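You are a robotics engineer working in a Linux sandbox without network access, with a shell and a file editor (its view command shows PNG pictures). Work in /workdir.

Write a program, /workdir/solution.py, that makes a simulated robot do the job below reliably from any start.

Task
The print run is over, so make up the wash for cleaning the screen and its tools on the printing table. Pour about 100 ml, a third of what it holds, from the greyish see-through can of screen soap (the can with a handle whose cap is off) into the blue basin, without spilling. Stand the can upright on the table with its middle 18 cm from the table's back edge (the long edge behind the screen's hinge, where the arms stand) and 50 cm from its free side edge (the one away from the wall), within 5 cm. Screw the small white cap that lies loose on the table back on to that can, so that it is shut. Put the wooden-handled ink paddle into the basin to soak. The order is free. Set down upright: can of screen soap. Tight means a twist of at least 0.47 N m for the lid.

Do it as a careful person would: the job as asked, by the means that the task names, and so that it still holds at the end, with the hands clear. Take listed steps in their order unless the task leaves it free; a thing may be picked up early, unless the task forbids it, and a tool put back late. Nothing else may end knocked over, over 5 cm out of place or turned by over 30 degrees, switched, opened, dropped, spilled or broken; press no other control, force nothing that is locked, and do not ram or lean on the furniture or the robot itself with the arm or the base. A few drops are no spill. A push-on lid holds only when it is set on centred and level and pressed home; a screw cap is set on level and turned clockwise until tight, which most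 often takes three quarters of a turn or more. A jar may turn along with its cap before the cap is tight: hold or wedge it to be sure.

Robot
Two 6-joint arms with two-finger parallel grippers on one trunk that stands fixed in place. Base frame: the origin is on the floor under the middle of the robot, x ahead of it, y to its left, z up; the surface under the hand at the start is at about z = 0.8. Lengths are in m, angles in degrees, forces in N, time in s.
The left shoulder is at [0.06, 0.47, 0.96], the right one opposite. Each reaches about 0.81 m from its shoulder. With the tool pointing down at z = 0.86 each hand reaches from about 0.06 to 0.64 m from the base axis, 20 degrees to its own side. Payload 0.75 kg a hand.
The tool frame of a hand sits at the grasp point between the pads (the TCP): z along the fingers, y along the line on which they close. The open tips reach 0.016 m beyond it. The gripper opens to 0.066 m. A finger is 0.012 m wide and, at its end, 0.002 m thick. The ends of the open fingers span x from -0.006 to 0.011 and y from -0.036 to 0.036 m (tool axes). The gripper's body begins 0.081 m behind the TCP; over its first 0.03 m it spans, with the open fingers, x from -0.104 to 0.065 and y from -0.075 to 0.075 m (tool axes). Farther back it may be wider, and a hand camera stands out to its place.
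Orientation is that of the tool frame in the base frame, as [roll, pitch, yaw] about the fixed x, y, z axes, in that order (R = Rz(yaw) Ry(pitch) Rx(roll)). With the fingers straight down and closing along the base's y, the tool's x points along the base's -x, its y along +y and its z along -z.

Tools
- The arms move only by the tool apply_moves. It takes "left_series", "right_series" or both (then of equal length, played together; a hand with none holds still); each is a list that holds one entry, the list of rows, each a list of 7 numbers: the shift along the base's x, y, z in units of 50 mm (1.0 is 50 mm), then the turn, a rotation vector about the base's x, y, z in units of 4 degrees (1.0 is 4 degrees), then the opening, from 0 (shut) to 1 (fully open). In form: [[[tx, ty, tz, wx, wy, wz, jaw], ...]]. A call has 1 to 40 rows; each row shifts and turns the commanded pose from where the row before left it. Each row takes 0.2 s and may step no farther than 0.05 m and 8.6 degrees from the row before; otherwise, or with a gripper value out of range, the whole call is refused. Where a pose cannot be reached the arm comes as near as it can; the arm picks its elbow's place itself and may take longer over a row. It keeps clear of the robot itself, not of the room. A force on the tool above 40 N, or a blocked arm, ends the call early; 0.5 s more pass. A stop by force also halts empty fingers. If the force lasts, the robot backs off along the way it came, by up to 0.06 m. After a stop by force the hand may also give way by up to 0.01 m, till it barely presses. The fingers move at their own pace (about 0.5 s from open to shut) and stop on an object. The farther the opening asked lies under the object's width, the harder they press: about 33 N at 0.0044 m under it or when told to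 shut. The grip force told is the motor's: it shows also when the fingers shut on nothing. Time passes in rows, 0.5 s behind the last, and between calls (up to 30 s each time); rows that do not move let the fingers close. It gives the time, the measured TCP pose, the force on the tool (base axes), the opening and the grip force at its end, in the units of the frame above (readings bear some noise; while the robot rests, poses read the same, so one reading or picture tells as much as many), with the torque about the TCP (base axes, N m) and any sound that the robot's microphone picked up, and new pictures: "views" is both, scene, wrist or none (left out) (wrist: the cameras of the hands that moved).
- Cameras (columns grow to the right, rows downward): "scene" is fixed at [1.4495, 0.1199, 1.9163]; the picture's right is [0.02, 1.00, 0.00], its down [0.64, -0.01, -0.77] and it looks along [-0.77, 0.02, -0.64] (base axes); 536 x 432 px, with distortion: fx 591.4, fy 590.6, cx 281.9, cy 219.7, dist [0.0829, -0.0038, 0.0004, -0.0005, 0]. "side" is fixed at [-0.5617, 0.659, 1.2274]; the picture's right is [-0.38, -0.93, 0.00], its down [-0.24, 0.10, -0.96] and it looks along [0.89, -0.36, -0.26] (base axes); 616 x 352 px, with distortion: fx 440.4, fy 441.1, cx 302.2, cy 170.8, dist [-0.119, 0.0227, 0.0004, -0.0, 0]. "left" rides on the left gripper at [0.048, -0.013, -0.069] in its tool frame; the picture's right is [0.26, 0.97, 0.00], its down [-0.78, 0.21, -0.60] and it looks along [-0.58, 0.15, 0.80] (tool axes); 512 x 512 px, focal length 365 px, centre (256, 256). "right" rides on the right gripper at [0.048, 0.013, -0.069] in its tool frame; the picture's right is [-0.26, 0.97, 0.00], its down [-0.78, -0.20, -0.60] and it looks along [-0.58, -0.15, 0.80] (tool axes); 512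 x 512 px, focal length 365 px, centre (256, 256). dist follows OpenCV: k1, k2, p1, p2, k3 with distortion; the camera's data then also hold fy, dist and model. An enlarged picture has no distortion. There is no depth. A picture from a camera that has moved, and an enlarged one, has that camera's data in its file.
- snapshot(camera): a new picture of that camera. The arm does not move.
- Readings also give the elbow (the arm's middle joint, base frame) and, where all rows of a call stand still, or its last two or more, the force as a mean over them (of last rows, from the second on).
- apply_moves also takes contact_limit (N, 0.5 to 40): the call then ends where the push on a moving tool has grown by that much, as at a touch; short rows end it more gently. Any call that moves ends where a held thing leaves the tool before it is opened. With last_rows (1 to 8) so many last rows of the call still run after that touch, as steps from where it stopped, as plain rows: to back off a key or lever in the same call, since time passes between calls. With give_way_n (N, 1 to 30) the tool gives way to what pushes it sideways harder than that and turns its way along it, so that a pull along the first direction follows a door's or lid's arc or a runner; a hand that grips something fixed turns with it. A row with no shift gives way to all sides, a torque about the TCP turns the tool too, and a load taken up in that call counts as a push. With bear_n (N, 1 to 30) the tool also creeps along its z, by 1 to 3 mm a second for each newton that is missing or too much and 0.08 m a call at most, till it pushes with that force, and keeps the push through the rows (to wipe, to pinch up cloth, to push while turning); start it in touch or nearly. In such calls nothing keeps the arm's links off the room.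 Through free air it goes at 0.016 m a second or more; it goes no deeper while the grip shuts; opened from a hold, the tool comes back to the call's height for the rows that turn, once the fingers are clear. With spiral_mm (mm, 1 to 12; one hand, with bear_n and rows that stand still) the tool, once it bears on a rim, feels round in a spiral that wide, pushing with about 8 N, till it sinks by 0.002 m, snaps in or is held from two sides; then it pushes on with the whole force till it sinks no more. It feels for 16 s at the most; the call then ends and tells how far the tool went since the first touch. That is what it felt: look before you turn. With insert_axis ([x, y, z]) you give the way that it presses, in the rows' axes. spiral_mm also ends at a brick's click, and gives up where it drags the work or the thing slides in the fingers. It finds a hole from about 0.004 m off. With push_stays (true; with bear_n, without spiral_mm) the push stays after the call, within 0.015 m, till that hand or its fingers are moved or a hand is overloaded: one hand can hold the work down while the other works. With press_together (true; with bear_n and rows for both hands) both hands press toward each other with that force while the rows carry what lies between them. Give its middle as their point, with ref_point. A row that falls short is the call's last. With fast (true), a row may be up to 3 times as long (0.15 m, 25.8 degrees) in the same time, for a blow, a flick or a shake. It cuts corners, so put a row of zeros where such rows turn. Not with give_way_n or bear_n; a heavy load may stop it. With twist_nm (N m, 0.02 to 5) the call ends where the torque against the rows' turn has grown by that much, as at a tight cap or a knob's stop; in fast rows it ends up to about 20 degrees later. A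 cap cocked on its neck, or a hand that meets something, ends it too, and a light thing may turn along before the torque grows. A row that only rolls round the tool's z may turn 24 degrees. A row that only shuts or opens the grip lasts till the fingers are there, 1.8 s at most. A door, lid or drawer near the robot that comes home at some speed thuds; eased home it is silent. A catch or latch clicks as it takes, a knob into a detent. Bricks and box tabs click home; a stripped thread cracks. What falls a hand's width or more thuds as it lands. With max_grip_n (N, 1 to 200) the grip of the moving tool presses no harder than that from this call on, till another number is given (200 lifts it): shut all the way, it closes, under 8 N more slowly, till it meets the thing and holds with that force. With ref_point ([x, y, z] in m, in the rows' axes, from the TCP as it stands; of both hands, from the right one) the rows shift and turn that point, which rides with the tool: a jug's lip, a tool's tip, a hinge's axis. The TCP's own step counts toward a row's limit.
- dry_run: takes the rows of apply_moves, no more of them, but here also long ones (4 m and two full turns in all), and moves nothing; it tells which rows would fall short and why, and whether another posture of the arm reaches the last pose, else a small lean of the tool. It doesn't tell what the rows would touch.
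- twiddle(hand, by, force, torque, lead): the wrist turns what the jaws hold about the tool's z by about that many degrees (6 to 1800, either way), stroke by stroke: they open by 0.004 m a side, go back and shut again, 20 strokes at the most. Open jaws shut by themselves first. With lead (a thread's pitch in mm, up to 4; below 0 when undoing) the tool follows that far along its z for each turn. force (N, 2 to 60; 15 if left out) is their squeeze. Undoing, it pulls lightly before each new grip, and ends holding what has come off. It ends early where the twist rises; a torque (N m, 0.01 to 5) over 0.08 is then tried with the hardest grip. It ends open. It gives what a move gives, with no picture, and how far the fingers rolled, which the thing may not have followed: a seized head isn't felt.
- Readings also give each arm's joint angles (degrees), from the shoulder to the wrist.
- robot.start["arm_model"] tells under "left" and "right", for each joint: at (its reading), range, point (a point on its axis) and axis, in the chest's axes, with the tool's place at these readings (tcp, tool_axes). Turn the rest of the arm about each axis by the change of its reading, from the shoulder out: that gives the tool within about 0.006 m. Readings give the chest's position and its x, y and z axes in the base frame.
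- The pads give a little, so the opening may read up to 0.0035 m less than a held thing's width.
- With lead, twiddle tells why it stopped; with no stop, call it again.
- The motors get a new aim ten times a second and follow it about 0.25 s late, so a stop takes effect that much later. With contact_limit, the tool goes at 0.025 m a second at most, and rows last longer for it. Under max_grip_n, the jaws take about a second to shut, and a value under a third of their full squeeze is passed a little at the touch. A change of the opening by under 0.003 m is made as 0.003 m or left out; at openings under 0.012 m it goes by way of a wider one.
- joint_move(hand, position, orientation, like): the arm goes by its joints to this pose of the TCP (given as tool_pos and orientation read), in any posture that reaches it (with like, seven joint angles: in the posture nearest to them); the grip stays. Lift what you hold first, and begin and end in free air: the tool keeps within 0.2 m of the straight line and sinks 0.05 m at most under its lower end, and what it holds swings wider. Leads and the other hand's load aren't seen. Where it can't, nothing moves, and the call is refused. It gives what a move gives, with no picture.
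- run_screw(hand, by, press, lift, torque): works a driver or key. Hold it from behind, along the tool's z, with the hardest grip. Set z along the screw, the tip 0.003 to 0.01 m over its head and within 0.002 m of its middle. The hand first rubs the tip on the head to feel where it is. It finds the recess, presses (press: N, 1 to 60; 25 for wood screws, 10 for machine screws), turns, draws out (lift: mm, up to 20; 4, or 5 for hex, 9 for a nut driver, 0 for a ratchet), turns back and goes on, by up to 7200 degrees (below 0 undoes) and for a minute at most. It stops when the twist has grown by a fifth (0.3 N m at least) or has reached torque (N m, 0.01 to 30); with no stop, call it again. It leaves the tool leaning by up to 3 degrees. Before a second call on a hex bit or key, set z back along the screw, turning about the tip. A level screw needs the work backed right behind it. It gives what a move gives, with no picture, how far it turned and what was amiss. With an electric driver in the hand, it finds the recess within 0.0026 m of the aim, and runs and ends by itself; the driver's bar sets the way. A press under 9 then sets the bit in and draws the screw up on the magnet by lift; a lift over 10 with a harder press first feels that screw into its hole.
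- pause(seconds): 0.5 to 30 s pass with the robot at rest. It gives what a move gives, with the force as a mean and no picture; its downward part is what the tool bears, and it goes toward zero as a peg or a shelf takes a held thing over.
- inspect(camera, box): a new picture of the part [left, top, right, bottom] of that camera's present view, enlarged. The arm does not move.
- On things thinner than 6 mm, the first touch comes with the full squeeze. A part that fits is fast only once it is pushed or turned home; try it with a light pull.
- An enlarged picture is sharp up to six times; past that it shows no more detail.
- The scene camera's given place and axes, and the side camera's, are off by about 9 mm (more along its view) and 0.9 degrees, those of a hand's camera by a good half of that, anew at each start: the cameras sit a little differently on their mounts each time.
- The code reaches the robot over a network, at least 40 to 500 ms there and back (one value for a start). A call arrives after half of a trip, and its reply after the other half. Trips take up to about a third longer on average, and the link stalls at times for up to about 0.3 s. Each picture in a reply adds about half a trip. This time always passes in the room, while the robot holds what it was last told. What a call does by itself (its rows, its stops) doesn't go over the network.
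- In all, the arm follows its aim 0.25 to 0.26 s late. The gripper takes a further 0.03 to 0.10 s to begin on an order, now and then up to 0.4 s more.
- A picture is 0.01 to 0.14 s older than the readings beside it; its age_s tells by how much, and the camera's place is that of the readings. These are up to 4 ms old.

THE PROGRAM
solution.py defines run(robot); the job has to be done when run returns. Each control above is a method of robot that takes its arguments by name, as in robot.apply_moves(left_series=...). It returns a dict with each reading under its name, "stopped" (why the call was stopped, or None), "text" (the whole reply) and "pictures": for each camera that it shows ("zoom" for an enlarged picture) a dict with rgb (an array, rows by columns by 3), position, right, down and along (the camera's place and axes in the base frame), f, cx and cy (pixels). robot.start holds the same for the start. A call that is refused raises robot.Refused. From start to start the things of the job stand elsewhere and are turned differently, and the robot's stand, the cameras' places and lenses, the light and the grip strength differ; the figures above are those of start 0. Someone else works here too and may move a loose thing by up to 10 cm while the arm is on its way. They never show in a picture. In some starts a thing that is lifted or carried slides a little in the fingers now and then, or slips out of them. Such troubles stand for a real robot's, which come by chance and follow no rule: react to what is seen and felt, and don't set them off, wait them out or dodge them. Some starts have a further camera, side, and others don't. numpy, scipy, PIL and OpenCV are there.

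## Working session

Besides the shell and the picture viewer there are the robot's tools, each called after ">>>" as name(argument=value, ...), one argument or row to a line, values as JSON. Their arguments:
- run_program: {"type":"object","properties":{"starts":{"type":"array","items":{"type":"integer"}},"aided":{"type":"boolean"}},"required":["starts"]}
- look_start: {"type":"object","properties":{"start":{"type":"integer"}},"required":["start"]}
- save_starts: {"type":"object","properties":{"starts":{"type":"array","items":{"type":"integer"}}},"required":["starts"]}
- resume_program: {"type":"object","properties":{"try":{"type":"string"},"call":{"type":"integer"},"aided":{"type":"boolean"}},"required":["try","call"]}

Start 0 reads:
time_s: 0.0
left_tool_pos: [0.3329, 0.2544, 1.1199]
left_orientation: [179.6, -0.3, 179.9]
left_ft_force: [1.2, -0.1, 0.3]
left_ft_torque: [-0.01, 0.03, 0.01]
left_gripper_width: 0.066
left_finger_force: 0.0
left_joint angles: [38.4, -0.8, 0.0, 79.4, -0.1, 101.9, 38.2]
left_elbow: [0.103, 0.4359, 1.261]
right_tool_pos: [0.2822, -0.0657, 1.1184]
right_orientation: [-179.4, -0.5, -179.9]
right_ft_force: [1.7, 1.9, 1.7]
right_ft_torque: [0.0, 0.0, 0.0]
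right_gripper_width: 0.066
right_finger_force: 0.0
right_joint angles: [61.1, 26.6, 0.0, 40.5, 0.2, 113.6, 61.0]
right_elbow: [0.151, -0.306, 1.2019]
chest position: [0.0, -0.0002, 0.9601]
chest axes: [[1.0, 0.0004, 0.0], [-0.0004, 1.0, 0.0], [0.0, 0.0, 1.0]]
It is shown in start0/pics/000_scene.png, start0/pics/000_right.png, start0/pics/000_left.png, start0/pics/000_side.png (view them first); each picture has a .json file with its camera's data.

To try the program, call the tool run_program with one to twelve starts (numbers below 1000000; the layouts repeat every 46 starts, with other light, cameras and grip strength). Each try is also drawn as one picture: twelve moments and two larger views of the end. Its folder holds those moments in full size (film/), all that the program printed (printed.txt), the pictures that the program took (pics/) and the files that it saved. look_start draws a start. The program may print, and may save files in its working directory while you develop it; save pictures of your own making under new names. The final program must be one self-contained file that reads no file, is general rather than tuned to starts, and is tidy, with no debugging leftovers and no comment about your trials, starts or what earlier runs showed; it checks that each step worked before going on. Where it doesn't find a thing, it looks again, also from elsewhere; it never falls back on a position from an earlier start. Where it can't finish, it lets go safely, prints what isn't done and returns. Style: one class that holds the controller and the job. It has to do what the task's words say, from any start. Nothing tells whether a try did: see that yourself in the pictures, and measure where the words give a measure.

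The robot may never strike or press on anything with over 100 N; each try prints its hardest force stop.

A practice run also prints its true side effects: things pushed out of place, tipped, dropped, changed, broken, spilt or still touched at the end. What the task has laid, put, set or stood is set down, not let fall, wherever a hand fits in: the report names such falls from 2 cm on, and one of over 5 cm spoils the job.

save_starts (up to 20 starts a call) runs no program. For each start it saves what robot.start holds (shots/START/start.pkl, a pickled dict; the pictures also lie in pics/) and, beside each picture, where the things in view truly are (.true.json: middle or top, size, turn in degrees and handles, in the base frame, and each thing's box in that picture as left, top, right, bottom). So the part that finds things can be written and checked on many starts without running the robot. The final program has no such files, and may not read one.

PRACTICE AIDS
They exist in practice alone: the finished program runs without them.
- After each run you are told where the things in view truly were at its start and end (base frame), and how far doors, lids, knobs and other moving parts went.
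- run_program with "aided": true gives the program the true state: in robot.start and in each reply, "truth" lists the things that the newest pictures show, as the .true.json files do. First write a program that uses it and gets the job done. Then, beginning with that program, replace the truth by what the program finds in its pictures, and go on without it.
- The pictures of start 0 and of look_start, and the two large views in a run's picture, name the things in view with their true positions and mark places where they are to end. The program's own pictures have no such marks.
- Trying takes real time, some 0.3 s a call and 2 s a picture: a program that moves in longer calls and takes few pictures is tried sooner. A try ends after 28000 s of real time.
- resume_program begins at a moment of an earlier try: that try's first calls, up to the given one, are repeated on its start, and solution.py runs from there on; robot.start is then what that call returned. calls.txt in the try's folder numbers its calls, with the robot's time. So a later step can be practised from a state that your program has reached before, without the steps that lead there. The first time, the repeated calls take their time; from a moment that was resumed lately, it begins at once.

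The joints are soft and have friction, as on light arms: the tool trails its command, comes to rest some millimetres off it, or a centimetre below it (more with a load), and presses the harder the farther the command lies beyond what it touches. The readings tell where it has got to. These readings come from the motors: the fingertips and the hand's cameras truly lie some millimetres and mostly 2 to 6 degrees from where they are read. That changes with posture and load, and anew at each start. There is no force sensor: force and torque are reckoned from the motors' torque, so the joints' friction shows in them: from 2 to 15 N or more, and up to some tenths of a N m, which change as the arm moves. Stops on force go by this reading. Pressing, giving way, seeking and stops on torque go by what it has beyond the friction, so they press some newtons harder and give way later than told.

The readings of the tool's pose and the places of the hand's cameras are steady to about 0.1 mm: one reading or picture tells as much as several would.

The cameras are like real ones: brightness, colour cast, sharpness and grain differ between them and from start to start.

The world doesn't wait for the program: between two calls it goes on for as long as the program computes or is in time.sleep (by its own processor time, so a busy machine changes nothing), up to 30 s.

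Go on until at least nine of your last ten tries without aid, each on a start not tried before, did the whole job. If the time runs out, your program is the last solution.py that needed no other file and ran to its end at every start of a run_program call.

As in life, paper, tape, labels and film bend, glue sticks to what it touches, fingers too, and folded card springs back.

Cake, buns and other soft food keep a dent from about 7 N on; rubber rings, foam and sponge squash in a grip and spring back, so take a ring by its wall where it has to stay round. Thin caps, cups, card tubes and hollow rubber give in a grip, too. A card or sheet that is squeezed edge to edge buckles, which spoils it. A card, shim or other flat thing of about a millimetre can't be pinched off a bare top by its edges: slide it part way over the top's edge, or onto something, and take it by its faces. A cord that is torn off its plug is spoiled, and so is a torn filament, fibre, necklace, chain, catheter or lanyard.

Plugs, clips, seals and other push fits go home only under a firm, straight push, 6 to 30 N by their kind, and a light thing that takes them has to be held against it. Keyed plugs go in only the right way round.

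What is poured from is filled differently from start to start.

```bash
cd /workdir; ls -laR . | head -50; cat start0/pics/*.json; nproc; free -g; python3 -c "import cv2, numpy, scipy; print(cv2.__version__, numpy.__version__, scipy.__version__)"; pip list 2>/dev/null
```

```text
.:
total 16
drwxr-xr-x  4 agent agent 4096 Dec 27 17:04 .
drwxr-xr-x 22 root  root  4096 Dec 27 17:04 ..
drwxr-xr-x  2 agent agent 4096 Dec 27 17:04 pics
drwxr-xr-x  3 agent agent 4096 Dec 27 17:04 start0

./pics:
total 8
drwxr-xr-x 2 agent agent 4096 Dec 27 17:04 .
drwxr-xr-x 4 agent agent 4096 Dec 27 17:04 ..

./start0:
total 12
drwxr-xr-x 3 agent agent 4096 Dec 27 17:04 .
drwxr-xr-x 4 agent agent 4096 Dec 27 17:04 ..
drwxr-xr-x 2 agent agent 4096 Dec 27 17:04 pics

./start0/pics:
total 1404
drwxr-xr-x 2 agent agent   4096 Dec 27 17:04 .
drwxr-xr-x 3 agent agent   4096 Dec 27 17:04 ..
-rw-r--r-- 1 agent agent    197 Jan  1  1970 000_left.json
-rw-r--r-- 1 agent agent 404729 Jan  1  1970 000_left.png
-rw-r--r-- 1 agent agent    198 Jan  1  1970 000_right.json
-rw-r--r-- 1 agent agent 398442 Jan  1  1970 000_right.png
-rw-r--r-- 1 agent agent    276 Jan  1  1970 000_scene.json
-rw-r--r-- 1 agent agent 310889 Jan  1  1970 000_scene.png
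-rw-r--r-- 1 agent agent    274 Jan  1  1970 000_side.json
-rw-r--r-- 1 agent agent 293537 Jan  1  1970 000_side.png
{"position": [0.286, 0.2411, 1.1904], "right": [-0.2552, 0.9669, 0.0076], "down": [0.7794, 0.2009, 0.5934], "along": [0.5722, 0.1573, -0.8048], "f": 364.8, "cx": 256.0, "cy": 256.0, "age_s": 0.023}{"position": [0.2356, -0.0522, 1.187], "right": [0.2533, 0.9673, -0.013], "down": [0.7808, -0.1966, 0.5931], "along": [0.5712, -0.1604, -0.805], "f": 364.8, "cx": 256.0, "cy": 256.0, "age_s": 0.027}{"position": [1.4495, 0.1199, 1.9163], "right": [0.0215, 0.9998, 0.0], "down": [0.6386, -0.0137, -0.7694], "along": [-0.7692, 0.0165, -0.6388], "f": 591.4, "cx": 281.9, "cy": 219.7, "fy": 590.6, "dist": [0.0829, -0.0038, 0.0004, -0.0005, 0], "model": "radial", "age_s": 0.045}{"position": [-0.5617, 0.659, 1.2274], "right": [-0.3758, -0.9267, 0.0], "down": [-0.2444, 0.0991, -0.9646], "along": [0.8939, -0.3625, -0.2637], "f": 440.4, "cx": 302.2, "cy": 170.8, "fy": 441.1, "dist": [-0.119, 0.0227, 0.0004, -0.0, 0], "model": "radial", "age_s": 0.017}2
               total        used        free      shared  buff/cache   available
Mem:               3           0           3           0           0           3
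Swap:              0           0           0
4.12.0 2.3.5 1.16.1
```

View /workdir/start0/pics/000_scene.png

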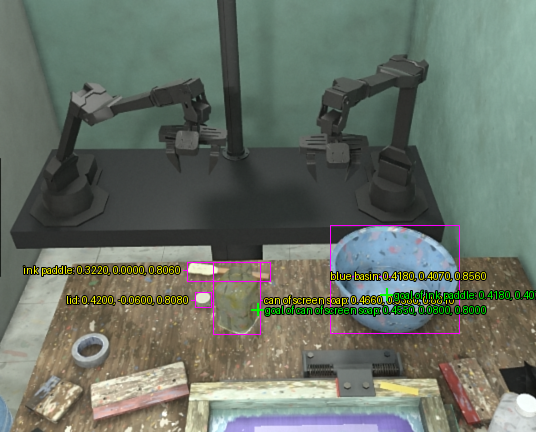

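View /workdir/start0/pics/000_right.png

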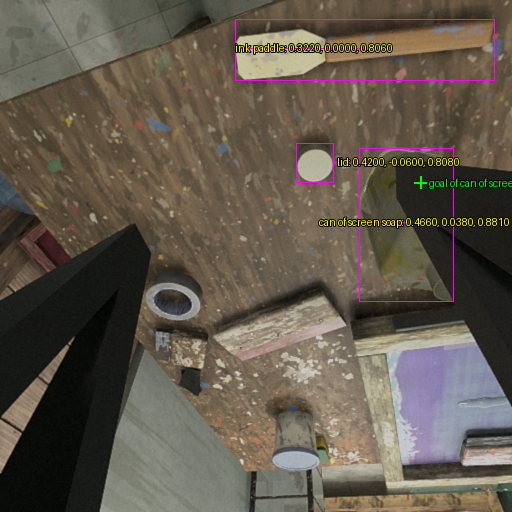

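View /workdir/start0/pics/000_left.png

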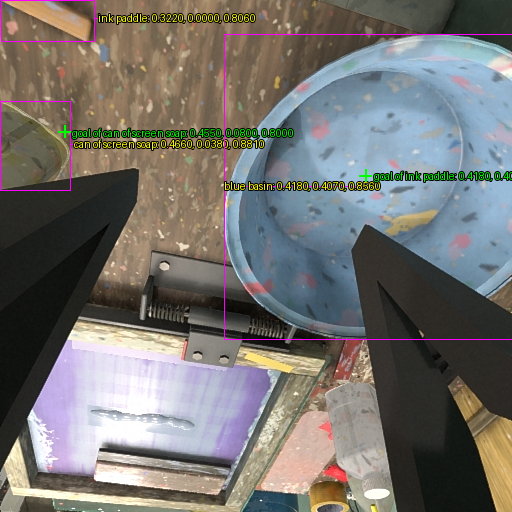

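View /workdir/start0/pics/000_side.png

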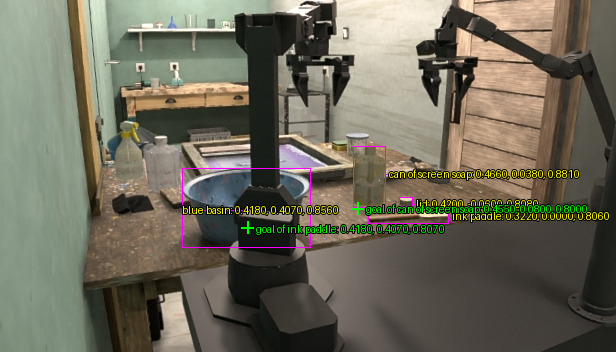

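>>> save_starts(
  starts=[0,1,2,3,4,5,6,7,8,9,10,11,12,13,14,15,16,17,18,19],
)

```text
shots/0: start.pkl, pics/000_scene.true.json, pics/000_right.true.json, pics/000_left.true.json, pics/000_side.true.json
shots/1: start.pkl, pics/000_scene.true.json, pics/000_right.true.json, pics/000_left.true.json, pics/000_side.true.json
shots/2: start.pkl, pics/000_scene.true.json, pics/000_right.true.json, pics/000_left.true.json, pics/000_side.true.json
shots/3: start.pkl, pics/000_scene.true.json, pics/000_right.true.json, pics/000_left.true.json, pics/000_side.true.json
shots/4: start.pkl, pics/000_scene.true.json, pics/000_right.true.json, pics/000_left.true.json, pics/000_side.true.json
shots/5: start.pkl, pics/000_scene.true.json, pics/000_right.true.json, pics/000_left.true.json, pics/000_side.true.json
shots/6: start.pkl, pics/000_scene.true.json, pics/000_right.true.json, pics/000_left.true.json, pics/000_side.true.json
shots/7: start.pkl, pics/000_scene.true.json, pics/000_right.true.json, pics/000_left.true.json, pics/000_side.true.json
shots/8: start.pkl, pics/000_scene.true.json, pics/000_right.true.json, pics/000_left.true.json, pics/000_side.true.json
shots/9: start.pkl, pics/000_scene.true.json, pics/000_right.true.json, pics/000_left.true.json
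shots/10: start.pkl, pics/000_scene.true.json, pics/000_right.true.json, pics/000_left.true.json, pics/000_side.true.json
shots/11: start.pkl, pics/000_scene.true.json, pics/000_right.true.json, pics/000_left.true.json, pics/000_side.true.json
shots/12: start.pkl, pics/000_scene.true.json, pics/000_right.true.json, pics/000_left.true.json, pics/000_side.true.json
shots/13: start.pkl, pics/000_scene.true.json, pics/000_right.true.json, pics/000_left.true.json, pics/000_side.true.json
shots/14: start.pkl, pics/000_scene.true.json, pics/000_right.true.json, pics/000_left.true.json, pics/000_side.true.json
shots/15: start.pkl, pics/000_scene.true.json, pics/000_right.true.json, pics/000_left.true.json, pics/000_side.true.json
shots/16: start.pkl, pics/000_scene.true.json, pics/000_right.true.json, pics/000_left.true.json, pics/000_side.true.json
shots/17: start.pkl, pics/000_scene.true.json, pics/000_right.true.json, pics/000_left.true.json, pics/000_side.true.json
shots/18: start.pkl, pics/000_scene.true.json, pics/000_right.true.json, pics/000_left.true.json, pics/000_side.true.json
shots/19: start.pkl, pics/000_scene.true.json, pics/000_right.true.json, pics/000_left.true.json, pics/000_side.true.json
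```

```bash
cd /workdir; ls -R shots/0; for f in shots/0/pics/*.true.json; do echo $f; cat $f; echo; done; python3 -c "
import pickle
s=pickle.load(open('shots/0/start.pkl','rb'))
for k,v in s.items():
    if k=='pictures':
        for c,p in v.items(): print(c,{a:(b if a!='rgb' else b.shape) for a,b in p.items()})
    else: print(k,repr(v))
"
```

```text
shots/0:
pics
start.pkl

shots/0/pics:
000_left.json
000_left.png
000_left.true.json
000_right.json
000_right.png
000_right.true.json
000_scene.json
000_scene.png
000_scene.true.json
000_side.json
000_side.png
000_side.true.json
shots/0/pics/000_left.true.json
{"time_s": 0.0, "things": [{"name": "can of screen soap", "centre": [0.466, 0.038, 0.881], "size": [0.115, 0.086, 0.163], "yaw": 152.0, "tilt": 0, "foot_top_z": [0.8, 0.963], "box": [0, 101, 70, 190]}, {"name": "blue basin", "centre": [0.418, 0.407, 0.856], "size": [0.304, 0.296, 0.113], "yaw": -77.0, "tilt": 0, "foot_top_z": [0.8, 0.913], "box": [224, 34, 512, 339]}, {"name": "back strip of the printing table", "top": [0.395, 0.18, 0.8], "size": [1.1, 0.25], "yaw": 90.0}, {"name": "ink paddle", "centre": [0.322, 0.0, 0.806], "size": [0.22, 0.036, 0.012], "yaw": -101.0, "tilt": 0, "foot_top_z": [0.8, 0.812], "box": [1, 0, 94, 41]}, {"name": "lid", "centre": [0.42, -0.06, 0.808], "size": [0.038, 0.038, 0.016], "yaw": 90.0, "tilt": 0, "foot_top_z": [0.8, 0.816]}]}
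shots/0/pics/000_right.true.json
{"time_s": 0.0, "things": [{"name": "can of screen soap", "centre": [0.466, 0.038, 0.881], "size": [0.115, 0.086, 0.163], "yaw": 152.0, "tilt": 0, "foot_top_z": [0.8, 0.963], "box": [359, 148, 453, 301]}, {"name": "blue basin", "centre": [0.418, 0.407, 0.856], "size": [0.304, 0.296, 0.113], "yaw": -77.0, "tilt": 0, "foot_top_z": [0.8, 0.913]}, {"name": "back strip of the printing table", "top": [0.395, 0.18, 0.8], "size": [1.1, 0.25], "yaw": 90.0}, {"name": "ink paddle", "centre": [0.322, 0.0, 0.806], "size": [0.22, 0.036, 0.012], "yaw": -101.0, "tilt": 0, "foot_top_z": [0.8, 0.812], "box": [235, 19, 494, 80]}, {"name": "lid", "centre": [0.42, -0.06, 0.808], "size": [0.038, 0.038, 0.016], "yaw": 90.0, "tilt": 0, "foot_top_z": [0.8, 0.816], "box": [296, 143, 333, 182]}]}
shots/0/pics/000_scene.true.json
{"time_s": 0.0, "things": [{"name": "can of screen soap", "centre": [0.466, 0.038, 0.881], "size": [0.115, 0.086, 0.163], "yaw": 152.0, "tilt": 0, "foot_top_z": [0.8, 0.963], "box": [213, 262, 260, 334]}, {"name": "blue basin", "centre": [0.418, 0.407, 0.856], "size": [0.304, 0.296, 0.113], "yaw": -77.0, "tilt": 0, "foot_top_z": [0.8, 0.913], "box": [330, 225, 459, 333]}, {"name": "back strip of the printing table", "top": [0.395, 0.18, 0.8], "size": [1.1, 0.25], "yaw": 90.0}, {"name": "ink paddle", "centre": [0.322, 0.0, 0.806], "size": [0.22, 0.036, 0.012], "yaw": -101.0, "tilt": 0, "foot_top_z": [0.8, 0.812], "box": [187, 262, 270, 281]}, {"name": "lid", "centre": [0.42, -0.06, 0.808], "size": [0.038, 0.038, 0.016], "yaw": 90.0, "tilt": 0, "foot_top_z": [0.8, 0.816], "box": [195, 292, 211, 307]}]}
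shots/0/pics/000_side.true.json
{"time_s": 0.0, "things": [{"name": "can of screen soap", "centre": [0.466, 0.038, 0.881], "size": [0.115, 0.086, 0.163], "yaw": 152.0, "tilt": 0, "foot_top_z": [0.8, 0.963], "box": [353, 146, 385, 207]}, {"name": "blue basin", "centre": [0.418, 0.407, 0.856], "size": [0.304, 0.296, 0.113], "yaw": -77.0, "tilt": 0, "foot_top_z": [0.8, 0.913], "box": [182, 168, 310, 247]}, {"name": "back strip of the printing table", "top": [0.395, 0.18, 0.8], "size": [1.1, 0.25], "yaw": 90.0}, {"name": "ink paddle", "centre": [0.322, 0.0, 0.806], "size": [0.22, 0.036, 0.012], "yaw": -101.0, "tilt": 0, "foot_top_z": [0.8, 0.812], "box": [368, 211, 448, 223]}, {"name": "lid", "centre": [0.42, -0.06, 0.808], "size": [0.038, 0.038, 0.016], "yaw": 90.0, "tilt": 0, "foot_top_z": [0.8, 0.816], "box": [399, 197, 412, 206]}]}
stopped None
text 'time_s: 0.0\nleft_tool_pos: [0.3329, 0.2544, 1.1199]\nleft_orientation: [179.6, -0.3, 179.9]\nleft_ft_force: [1.2, -0.1, 0.3]\nleft_ft_torque: [-0.01, 0.03, 0.01]\nleft_gripper_width: 0.066\nleft_finger_force: 0.0\nleft_joint angles: [38.4, -0.8, 0.0, 79.4, -0.1, 101.9, 38.2]\nleft_elbow: [0.103, 0.4359, 1.261]\nright_tool_pos: [0.2822, -0.0657, 1.1184]\nright_orientation: [-179.4, -0.5, -179.9]\nright_ft_force: [1.7, 1.9, 1.7]\nright_ft_torque: [0.0, 0.0, 0.0]\nright_gripper_width: 0.066\nright_finger_force: 0.0\nright_joint angles: [61.1, 26.6, 0.0, 40.5, 0.2, 113.6, 61.0]\nright_elbow: [0.151, -0.306, 1.2019]\nchest position: [0.0, -0.0002, 0.9601]\nchest axes: [[1.0, 0.0004, 0.0], [-0.0004, 1.0, 0.0], [0.0, 0.0, 1.0]]'
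time_s 0.0
left_tool_pos [0.3329, 0.2544, 1.1199]
left_orientation [179.6, -0.3, 179.9]
left_ft_force [1.2, -0.1, 0.3]
left_ft_torque [-0.01, 0.03, 0.01]
left_gripper_width 0.066
left_finger_force 0.0
left_joint angles [38.4, -0.8, 0.0, 79.4, -0.1, 101.9, 38.2]
left_elbow [0.103, 0.4359, 1.261]
right_tool_pos [0.2822, -0.0657, 1.1184]
right_orientation [-179.4, -0.5, -179.9]
right_ft_force [1.7, 1.9, 1.7]
right_ft_torque [0.0, 0.0, 0.0]
right_gripper_width 0.066
right_finger_force 0.0
right_joint angles [61.1, 26.6, 0.0, 40.5, 0.2, 113.6, 61.0]
right_elbow [0.151, -0.306, 1.2019]
chest position [0.0, -0.0002, 0.9601]
chest axes [[1.0, 0.0004, 0.0], [-0.0004, 1.0, 0.0], [0.0, 0.0, 1.0]]
scene {'position': array([1.4495, 0.1199, 1.9163]), 'right': array([0.0215, 0.9998, 0.    ]), 'down': array([ 0.6386, -0.0137, -0.7694]), 'along': array([-0.7692,  0.0165, -0.6388]), 'f': 591.4, 'cx': 281.9, 'cy': 219.7, 'fy': 590.6, 'dist': array([ 0.0829, -0.0038,  0.0004, -0.0005,  0.    ]), 'model': 'radial', 'age_s': 0.045, 'rgb': (432, 536, 3)}
right {'position': array([ 0.2356, -0.0522,  1.187 ]), 'right': array([ 0.2533,  0.9673, -0.013 ]), 'down': array([ 0.7808, -0.1966,  0.5931]), 'along': array([ 0.5712, -0.1604, -0.805 ]), 'f': 364.8, 'cx': 256.0, 'cy': 256.0, 'age_s': 0.027, 'rgb': (512, 512, 3)}
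left {'position': array([0.286 , 0.2411, 1.1904]), 'right': array([-0.2552,  0.9669,  0.0076]), 'down': array([0.7794, 0.2009, 0.5934]), 'along': array([ 0.5722,  0.1573, -0.8048]), 'f': 364.8, 'cx': 256.0, 'cy': 256.0, 'age_s': 0.023, 'rgb': (512, 512, 3)}
side {'position': array([-0.5617,  0.659 ,  1.2274]), 'right': array([-0.3758, -0.9267,  0.    ]), 'down': array([-0.2444,  0.0991, -0.9646]), 'along': array([ 0.8939, -0.3625, -0.2637]), 'f': 440.4, 'cx': 302.2, 'cy': 170.8, 'fy': 441.1, 'dist': array([-0.119 ,  0.0227,  0.0004, -0.    ,  0.    ]), 'model': 'radial', 'age_s': 0.017, 'rgb': (352, 616, 3)}
arm_model {'left': {'at': [38.37, -0.76, 0.0, 79.41, -0.07, 101.9, 38.23], 'range': [[-175.0, 175.0], [-104.0, 70.0], [0.0, 0.0], [2.0, 178.0], [-175.0, 175.0], [-105.0, 126.0], [-175.0, 175.0]], 'point': [[0.06, 0.47, -0.048], [0.06, 0.47, 0.0], [0.06, 0.47, 0.0], [0.1036, 0.4355, 0.3008], [0.2573, 0.3138, 0.3401], [0.3342, 0.2529, 0.3598], [0.3335, 0.2537, 0.255]], 'axis': [[0.0, 0.0, -1.0], [0.6208, 0.784, 0.0], [0.0, 0.0, 0.0], [0.6208, 0.784, 0.0], [-0.7687, 0.6086, -0.1967], [0.6206, 0.7842, 0.0013], [0.0068, -0.007, 1.0]], 'slides': [False, False, False, False, False, False, False], 'tcp': [0.3329, 0.2543, 0.1601], 'tool_axes': [[-1.0, 0.0013, 0.006], [0.0014, 1.0, 0.007], [-0.006, 0.007, -1.0]]}, 'right': {'at': [61.14, 26.61, 0.0, 40.54, 0.17, 113.63, 61.04], 'range': [[-175.0, 175.0], [-104.0, 70.0], [0.0, 0.0], [2.0, 178.0], [-175.0, 175.0], [-105.0, 126.0], [-175.0, 175.0]], 'point': [[0.06, -0.47, -0.0481], [0.06, -0.47, 0.0], [0.06, -0.47, 0.0], [0.1506, -0.3057, 0.2415], [0.2395, -0.1443, 0.3192], [0.284, -0.0635, 0.358], [0.2831, -0.0647, 0.2533]], 'axis': [[0.0, 0.0, 1.0], [-0.8758, 0.4827, 0.0], [0.0, 0.0, 0.0], [-0.8758, 0.4827, 0.0], [0.4448, 0.8071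, 0.3883], [-0.8764, 0.4816, 0.0027], [-0.009, -0.0107, -0.9999]], 'slides': [False, False, False, False, False, False, False], 'tcp': [0.2823, -0.0657, 0.1583], 'tool_axes': [[-1.0, -0.0022, 0.0082], [-0.0023, 0.9999, -0.0106], [-0.0082, -0.0107, -0.9999]]}}
```

>>> save_starts(
  starts=[20,21,22,23,24,25,26,27,28,29,30,31,32,33,34,35,36,37,38,39],
)

```text
shots/20: start.pkl, pics/000_scene.true.json, pics/000_right.true.json, pics/000_left.true.json, pics/000_side.true.json
shots/21: start.pkl, pics/000_scene.true.json, pics/000_right.true.json, pics/000_left.true.json, pics/000_side.true.json
shots/22: start.pkl, pics/000_scene.true.json, pics/000_right.true.json, pics/000_left.true.json, pics/000_side.true.json
shots/23: start.pkl, pics/000_scene.true.json, pics/000_right.true.json, pics/000_left.true.json, pics/000_side.true.json
shots/24: start.pkl, pics/000_scene.true.json, pics/000_right.true.json, pics/000_left.true.json, pics/000_side.true.json
shots/25: start.pkl, pics/000_scene.true.json, pics/000_right.true.json, pics/000_left.true.json, pics/000_side.true.json
shots/26: start.pkl, pics/000_scene.true.json, pics/000_right.true.json, pics/000_left.true.json, pics/000_side.true.json
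shots/27: start.pkl, pics/000_scene.true.json, pics/000_right.true.json, pics/000_left.true.json, pics/000_side.true.json
shots/28: start.pkl, pics/000_scene.true.json, pics/000_right.true.json, pics/000_left.true.json, pics/000_side.true.json
shots/29: start.pkl, pics/000_scene.true.json, pics/000_right.true.json, pics/000_left.true.json, pics/000_side.true.json
shots/30: start.pkl, pics/000_scene.true.json, pics/000_right.true.json, pics/000_left.true.json, pics/000_side.true.json
shots/31: start.pkl, pics/000_scene.true.json, pics/000_right.true.json, pics/000_left.true.json, pics/000_side.true.json
shots/32: start.pkl, pics/000_scene.true.json, pics/000_right.true.json, pics/000_left.true.json
shots/33: start.pkl, pics/000_scene.true.json, pics/000_right.true.json, pics/000_left.true.json, pics/000_side.true.json
shots/34: start.pkl, pics/000_scene.true.json, pics/000_right.true.json, pics/000_left.true.json, pics/000_side.true.json
shots/35: start.pkl, pics/000_scene.true.json, pics/000_right.true.json, pics/000_left.true.json, pics/000_side.true.json
shots/36: start.pkl, pics/000_scene.true.json, pics/000_right.true.json, pics/000_left.true.json, pics/000_side.true.json
shots/37: start.pkl, pics/000_scene.true.json, pics/000_right.true.json, pics/000_left.true.json, pics/000_side.true.json
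shots/38: start.pkl, pics/000_scene.true.json, pics/000_right.true.json, pics/000_left.true.json, pics/000_side.true.json
shots/39: start.pkl, pics/000_scene.true.json, pics/000_right.true.json, pics/000_left.true.json, pics/000_side.true.json
```

>>> save_starts(
  starts=[40,41,42,43,44,45,46,47,48,49,50,51],
)

```text
shots/40: start.pkl, pics/000_scene.true.json, pics/000_right.true.json, pics/000_left.true.json, pics/000_side.true.json
shots/41: start.pkl, pics/000_scene.true.json, pics/000_right.true.json, pics/000_left.true.json, pics/000_side.true.json
shots/42: start.pkl, pics/000_scene.true.json, pics/000_right.true.json, pics/000_left.true.json, pics/000_side.true.json
shots/43: start.pkl, pics/000_scene.true.json, pics/000_right.true.json, pics/000_left.true.json, pics/000_side.true.json
shots/44: start.pkl, pics/000_scene.true.json, pics/000_right.true.json, pics/000_left.true.json, pics/000_side.true.json
shots/45: start.pkl, pics/000_scene.true.json, pics/000_right.true.json, pics/000_left.true.json, pics/000_side.true.json
shots/46: start.pkl, pics/000_scene.true.json, pics/000_right.true.json, pics/000_left.true.json, pics/000_side.true.json
shots/47: start.pkl, pics/000_scene.true.json, pics/000_right.true.json, pics/000_left.true.json, pics/000_side.true.json
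shots/48: start.pkl, pics/000_scene.true.json, pics/000_right.true.json, pics/000_left.true.json, pics/000_side.true.json
shots/49: start.pkl, pics/000_scene.true.json, pics/000_right.true.json, pics/000_left.true.json, pics/000_side.true.json
shots/50: start.pkl, pics/000_scene.true.json, pics/000_right.true.json, pics/000_left.true.json, pics/000_side.true.json
shots/51: start.pkl, pics/000_scene.true.json, pics/000_right.true.json, pics/000_left.true.json, pics/000_side.true.json
```

```bash
cd /workdir; cat > tab.py <<'E'
import json,pickle,sys
for s in range(52):
    t={x['name']:x for x in json.load(open(f'shots/{s}/pics/000_scene.true.json'))['things']}
    st=pickle.load(open(f'shots/{s}/start.pkl','rb'))
    c=t['can of screen soap'];b=t['blue basin'];p=t['ink paddle'];l=t['lid'];k=t['back strip of the printing table']
    f=lambda v:' '.join('%.3f'%a for a in v)
    print(s,'can',f(c['centre'][:2]),int(c['yaw']),'| bas',f(b['centre'][:2]),'| pad',f(p['centre'][:2]),int(p['yaw']),'| lid',f(l['centre'][:2]),'| tab',f(k['top']),k['yaw'],'| cam',' '.join('%.2f'%a for a in st['pictures']['scene']['position']), len(t))
import collections
for n in t:
    print(n, collections.Counter(tuple({x['name']:x for x in json.load(open(f'shots/{s}/pics/000_scene.true.json'))['things']}[n]['size']) for s in range(52)))
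E
python3 tab.py
```

```text
0 can 0.466 0.038 152 | bas 0.418 0.407 | pad 0.322 0.000 -101 | lid 0.420 -0.060 | tab 0.395 0.180 0.800 90.0 | cam 1.45 0.12 1.92 5
1 can 0.483 0.027 -169 | bas 0.430 0.393 | pad 0.320 -0.005 -97 | lid 0.420 -0.110 | tab 0.395 0.130 0.800 90.0 | cam 1.34 -0.07 2.04 5
2 can 0.532 0.069 -81 | bas 0.463 0.403 | pad 0.352 -0.021 95 | lid 0.470 -0.110 | tab 0.445 0.130 0.800 90.0 | cam 0.96 -0.20 1.87 5Traceback (most recent call last):
  File "/workdir/tab.py", line 5, in <module>
    c=t['can of screen soap'];b=t['blue basin'];p=t['ink paddle'];l=t['lid'];k=t['back strip of the printing table']
                                                                    ~^^^^^^^
KeyError: 'lid'
```

```bash
cd /workdir; cat > tab.py <<'E'
import json,pickle,sys,glob,collections
sz=collections.defaultdict(collections.Counter)
for s in range(52):
    t={}
    for fn in glob.glob(f'shots/{s}/pics/*.true.json'):
        t.update({x['name']:x for x in json.load(open(fn))['things']})
    st=pickle.load(open(f'shots/{s}/start.pkl','rb'))
    D={'centre':[0,0],'yaw':0}
    c=t['can of screen soap'];b=t['blue basin'];p=t.get('ink paddle',D);l=t.get('lid',D);k=t['back strip of the printing table']
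    f=lambda v:' '.join('%.3f'%a for a in v)
    print(s,'can',f(c['centre'][:2]),int(c['yaw']),'|bas',f(b['centre'][:2]),'|pad',f(p['centre'][:2]),int(p['yaw']),'|lid',f(l['centre'][:2]),'|tab',f(k['top']),int(k['yaw']),'|cam',' '.join('%.2f'%a for a in st['pictures']['scene']['position']))
    for n in t: sz[n][tuple(t[n]['size'])]+=1
print(sz)
E
python3 tab.py
```

```text
0 can 0.466 0.038 152 |bas 0.418 0.407 |pad 0.322 0.000 -101 |lid 0.420 -0.060 |tab 0.395 0.180 0.800 90 |cam 1.45 0.12 1.92
1 can 0.483 0.027 -169 |bas 0.430 0.393 |pad 0.320 -0.005 -97 |lid 0.420 -0.110 |tab 0.395 0.130 0.800 90 |cam 1.34 -0.07 2.04
2 can 0.532 0.069 -81 |bas 0.463 0.403 |pad 0.352 -0.021 95 |lid 0.470 -0.110 |tab 0.445 0.130 0.800 90 |cam 0.96 -0.20 1.87
3 can 0.491 0.124 111 |bas 0.480 0.360 |pad 0.380 0.050 90 |lid 0.000 0.000 |tab 0.445 0.180 0.800 90 |cam 0.45 -0.94 1.99
4 can 0.462 0.010 67 |bas 0.407 0.398 |pad 0.320 0.060 -106 |lid 0.420 -0.110 |tab 0.395 0.130 0.800 90 |cam 1.94 0.10 1.89
5 can 0.575 -0.046 16 |bas 0.458 0.308 |pad 0.347 -0.084 -99 |lid 0.000 0.000 |tab 0.445 0.130 0.800 90 |cam 1.14 0.37 1.86
6 can 0.501 0.188 68 |bas 0.447 0.463 |pad 0.345 -0.042 92 |lid 0.000 0.000 |tab 0.445 0.230 0.800 90 |cam 0.93 -0.29 1.88
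7 can 0.485 0.089 -91 |bas 0.410 0.428 |pad 0.312 -0.014 84 |lid 0.000 0.000 |tab 0.395 0.180 0.800 90 |cam 0.19 -0.62 1.80
8 can 0.480 0.116 -149 |bas 0.411 0.394 |pad 0.330 0.050 90 |lid 0.000 0.000 |tab 0.395 0.180 0.800 90 |cam 1.11 -0.42 1.58
9 can 0.501 0.010 -85 |bas 0.429 0.285 |pad 0.400 -0.034 98 |lid 0.470 -0.110 |tab 0.445 0.130 0.800 90 |cam 0.42 0.04 2.09
10 can 0.443 0.037 15 |bas 0.419 0.441 |pad 0.293 0.117 95 |lid 0.000 0.000 |tab 0.395 0.180 0.800 90 |cam 0.97 0.14 1.91
11 can 0.509 -0.048 -90 |bas 0.423 0.420 |pad 0.318 0.071 106 |lid 0.420 -0.060 |tab 0.395 0.180 0.800 90 |cam 1.10 -0.35 1.66
12 can 0.520 -0.174 5 |bas 0.428 0.325 |pad 0.330 -0.050 90 |lid 0.420 -0.160 |tab 0.395 0.080 0.800 90 |cam 0.96 -0.85 2.18
13 can 0.509 0.064 -49 |bas 0.406 0.383 |pad 0.309 0.041 107 |lid 0.420 -0.060 |tab 0.395 0.180 0.800 90 |cam 0.40 -0.68 1.64
14 can 0.532 -0.022 -62 |bas 0.401 0.482 |pad 0.324 -0.062 -86 |lid 0.420 -0.060 |tab 0.395 0.180 0.800 90 |cam 1.08 0.53 1.75
15 can 0.520 0.061 -139 |bas 0.416 0.387 |pad 0.330 0.050 90 |lid 0.420 -0.060 |tab 0.395 0.180 0.800 90 |cam -0.28 0.59 1.77
16 can 0.524 0.017 -135 |bas 0.411 0.343 |pad 0.311 0.033 -82 |lid 0.420 -0.110 |tab 0.395 0.130 0.800 90 |cam 0.69 -0.63 1.68
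17 can 0.508 -0.089 -88 |bas 0.415 0.309 |pad 0.344 -0.001 84 |lid 0.420 -0.110 |tab 0.395 0.130 0.800 90 |cam 1.03 -0.43 2.14
18 can 0.499 0.154 56 |bas 0.410 0.465 |pad 0.330 0.100 90 |lid 0.420 -0.010 |tab 0.395 0.230 0.800 90 |cam 0.76 -0.51 1.81
19 can 0.464 0.052 87 |bas 0.398 0.379 |pad 0.300 0.043 94 |lid 0.000 0.000 |tab 0.395 0.180 0.800 90 |cam -0.46 0.53 2.15
20 can 0.511 0.040 89 |bas 0.405 0.456 |pad 0.317 0.032 -117 |lid 0.000 0.000 |tab 0.395 0.180 0.800 90 |cam 0.50 -0.64 1.78
21 can 0.518 -0.051 172 |bas 0.421 0.428 |pad 0.346 -0.016 96 |lid 0.420 -0.110 |tab 0.395 0.130 0.800 90 |cam 0.89 -0.55 1.65
22 can 0.504 0.111 -86 |bas 0.419 0.418 |pad 0.319 0.005 -66 |lid 0.000 0.000 |tab 0.395 0.130 0.800 90 |cam 0.34 -0.61 1.81
23 can 0.496 0.118 173 |bas 0.414 0.369 |pad 0.325 0.066 -72 |lid 0.000 0.000 |tab 0.395 0.180 0.800 90 |cam 1.11 -0.18 1.73
24 can 0.510 0.005 90 |bas 0.410 0.275 |pad 0.330 -0.033 70 |lid 0.420 -0.110 |tab 0.395 0.130 0.800 90 |cam 1.07 -0.70 1.92
25 can 0.549 0.103 47 |bas 0.467 0.371 |pad 0.380 0.100 90 |lid 0.000 0.000 |tab 0.445 0.230 0.800 90 |cam 0.85 -0.33 1.92
26 can 0.480 0.044 -29 |bas 0.398 0.462 |pad 0.348 -0.059 -89 |lid 0.000 0.000 |tab 0.395 0.180 0.800 90 |cam 1.06 0.53 1.74
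27 can 0.429 -0.005 103 |bas 0.396 0.361 |pad 0.327 -0.089 -90 |lid 0.420 -0.110 |tab 0.395 0.130 0.800 90 |cam 0.97 0.57 1.77
28 can 0.532 0.117 51 |bas 0.458 0.376 |pad 0.334 0.036 91 |lid 0.000 0.000 |tab 0.445 0.180 0.800 90 |cam 0.73 -0.67 1.69
29 can 0.503 0.083 -169 |bas 0.430 0.359 |pad 0.298 -0.066 91 |lid 0.420 -0.110 |tab 0.395 0.130 0.800 90 |cam 1.26 0.18 1.58
30 can 0.519 0.079 -36 |bas 0.430 0.360 |pad 0.295 0.050 -95 |lid 0.000 0.000 |tab 0.395 0.180 0.800 90 |cam 1.00 0.02 1.90
31 can 0.510 0.100 174 |bas 0.422 0.415 |pad 0.296 0.006 -96 |lid 0.420 -0.060 |tab 0.395 0.180 0.800 90 |cam 1.24 -0.07 1.62
32 can 0.516 0.076 -44 |bas 0.488 0.430 |pad 0.376 -0.041 99 |lid 0.000 0.000 |tab 0.445 0.180 0.800 90 |cam 0.57 0.14 2.11
33 can 0.436 -0.012 84 |bas 0.385 0.334 |pad 0.312 -0.063 -83 |lid 0.420 -0.110 |tab 0.395 0.130 0.800 90 |cam 0.77 -0.43 1.83
34 can 0.500 0.049 -54 |bas 0.395 0.403 |pad 0.310 0.072 -95 |lid 0.000 0.000 |tab 0.395 0.180 0.800 90 |cam 0.05 -0.75 2.13
35 can 0.511 -0.144 -79 |bas 0.405 0.409 |pad 0.336 -0.048 97 |lid 0.420 -0.110 |tab 0.395 0.130 0.800 90 |cam 1.28 0.43 1.63
36 can 0.529 -0.020 87 |bas 0.437 0.334 |pad 0.346 -0.039 97 |lid 0.420 -0.060 |tab 0.395 0.180 0.800 90 |cam 0.78 -0.61 1.61
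37 can 0.433 0.079 76 |bas 0.422 0.338 |pad 0.306 -0.025 105 |lid 0.420 -0.110 |tab 0.395 0.130 0.800 90 |cam 1.10 -0.04 1.77
38 can 0.504 0.011 86 |bas 0.433 0.397 |pad 0.336 0.012 105 |lid 0.420 -0.010 |tab 0.395 0.230 0.800 90 |cam 0.69 -0.47 1.75
39 can 0.524 -0.089 -106 |bas 0.412 0.343 |pad 0.314 0.035 -91 |lid 0.420 -0.060 |tab 0.395 0.180 0.800 90 |cam 1.02 -0.25 1.74
40 can 0.496 0.102 130 |bas 0.403 0.369 |pad 0.295 0.035 89 |lid 0.000 0.000 |tab 0.395 0.180 0.800 90 |cam 0.74 -0.61 1.72
41 can 0.453 0.066 43 |bas 0.382 0.412 |pad 0.330 0.050 90 |lid 0.420 -0.060 |tab 0.395 0.180 0.800 90 |cam 1.02 0.65 1.69
42 can 0.551 0.117 -84 |bas 0.449 0.410 |pad 0.337 0.005 91 |lid 0.000 0.000 |tab 0.445 0.180 0.800 90 |cam 0.75 -0.67 1.69
43 can 0.577 -0.185 41 |bas 0.468 0.224 |pad 0.366 -0.153 96 |lid 0.000 0.000 |tab 0.445 0.030 0.800 90 |cam 1.01 0.48 1.83
44 can 0.519 0.160 -102 |bas 0.393 0.436 |pad 0.314 0.049 -71 |lid 0.000 0.000 |tab 0.395 0.230 0.800 90 |cam 1.19 -0.16 1.65
45 can 0.523 0.035 -5 |bas 0.409 0.282 |pad 0.331 -0.084 81 |lid 0.420 -0.110 |tab 0.395 0.130 0.800 90 |cam 0.89 -0.61 1.57
46 can 0.466 0.038 152 |bas 0.418 0.407 |pad 0.322 0.000 -101 |lid 0.420 -0.060 |tab 0.395 0.180 0.800 90 |cam 1.90 0.19 1.97
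47 can 0.483 0.027 -169 |bas 0.430 0.393 |pad 0.320 -0.005 -97 |lid 0.420 -0.110 |tab 0.395 0.130 0.800 90 |cam -0.11 0.58 1.86
48 can 0.532 0.069 -81 |bas 0.463 0.403 |pad 0.352 -0.021 95 |lid 0.470 -0.110 |tab 0.445 0.130 0.800 90 |cam 0.76 -0.70 1.57
49 can 0.491 0.124 111 |bas 0.480 0.360 |pad 0.380 0.050 90 |lid 0.000 0.000 |tab 0.445 0.180 0.800 90 |cam 0.99 -0.77 1.98
50 can 0.462 0.010 67 |bas 0.407 0.398 |pad 0.320 0.060 -106 |lid 0.420 -0.110 |tab 0.395 0.130 0.800 90 |cam 1.52 0.46 1.75
51 can 0.575 -0.046 16 |bas 0.458 0.308 |pad 0.347 -0.084 -99 |lid 0.470 -0.110 |tab 0.445 0.130 0.800 90 |cam 1.07 -0.08 1.84
defaultdict(<class 'collections.Counter'>, {'can of screen soap': Counter({(0.115, 0.086, 0.163): 52}), 'blue basin': Counter({(0.304, 0.296, 0.113): 52}), 'back strip of the printing table': Counter({(1.1, 0.25): 52}), 'ink paddle': Counter({(0.22, 0.036, 0.012): 52}), 'lid': Counter({(0.038, 0.038, 0.016): 31})})
```

```bash
cd /workdir; mkdir -p v; cat > mont.py <<'E'
import cv2,numpy as np,sys
def mont(files,out,cols=3,w=None,labels=None):
    ims=[cv2.imread(f) if isinstance(f,str) else f for f in files]
    w=w or max(i.shape[1] for i in ims)
    ims=[cv2.resize(i,(w,int(i.shape[0]*w/i.shape[1])),interpolation=cv2.INTER_AREA if w<i.shape[1] else cv2.INTER_CUBIC) for i in ims]
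    h=max(i.shape[0] for i in ims)
    rows=(len(ims)+cols-1)//cols
    M=np.zeros((rows*h,cols*w,3),np.uint8)
    for k,i in enumerate(ims):
        M[k//cols*h:k//cols*h+i.shape[0],k%cols*w:k%cols*w+w]=i
        if labels: cv2.putText(M,str(labels[k]),(k%cols*w+4,k//cols*h+16),0,0.5,(0,255,255),1)
    cv2.imwrite(out,M)
if __name__=='__main__':
    out=sys.argv[1];cols=int(sys.argv[2]);w=int(sys.argv[3]);f=sys.argv[4:]
    mont(f,out,cols,w,['/'.join(x.split('/')[-3::2]) for x in f])
E
python3 mont.py v/a.png 3 520 shots/{1,2,3,5,6,7,8,9,10}/pics/000_scene.png; python3 mont.py v/b.png 3 512 shots/{3,5,6,7,8,10}/pics/000_right.png
```

```text
(no output)
```

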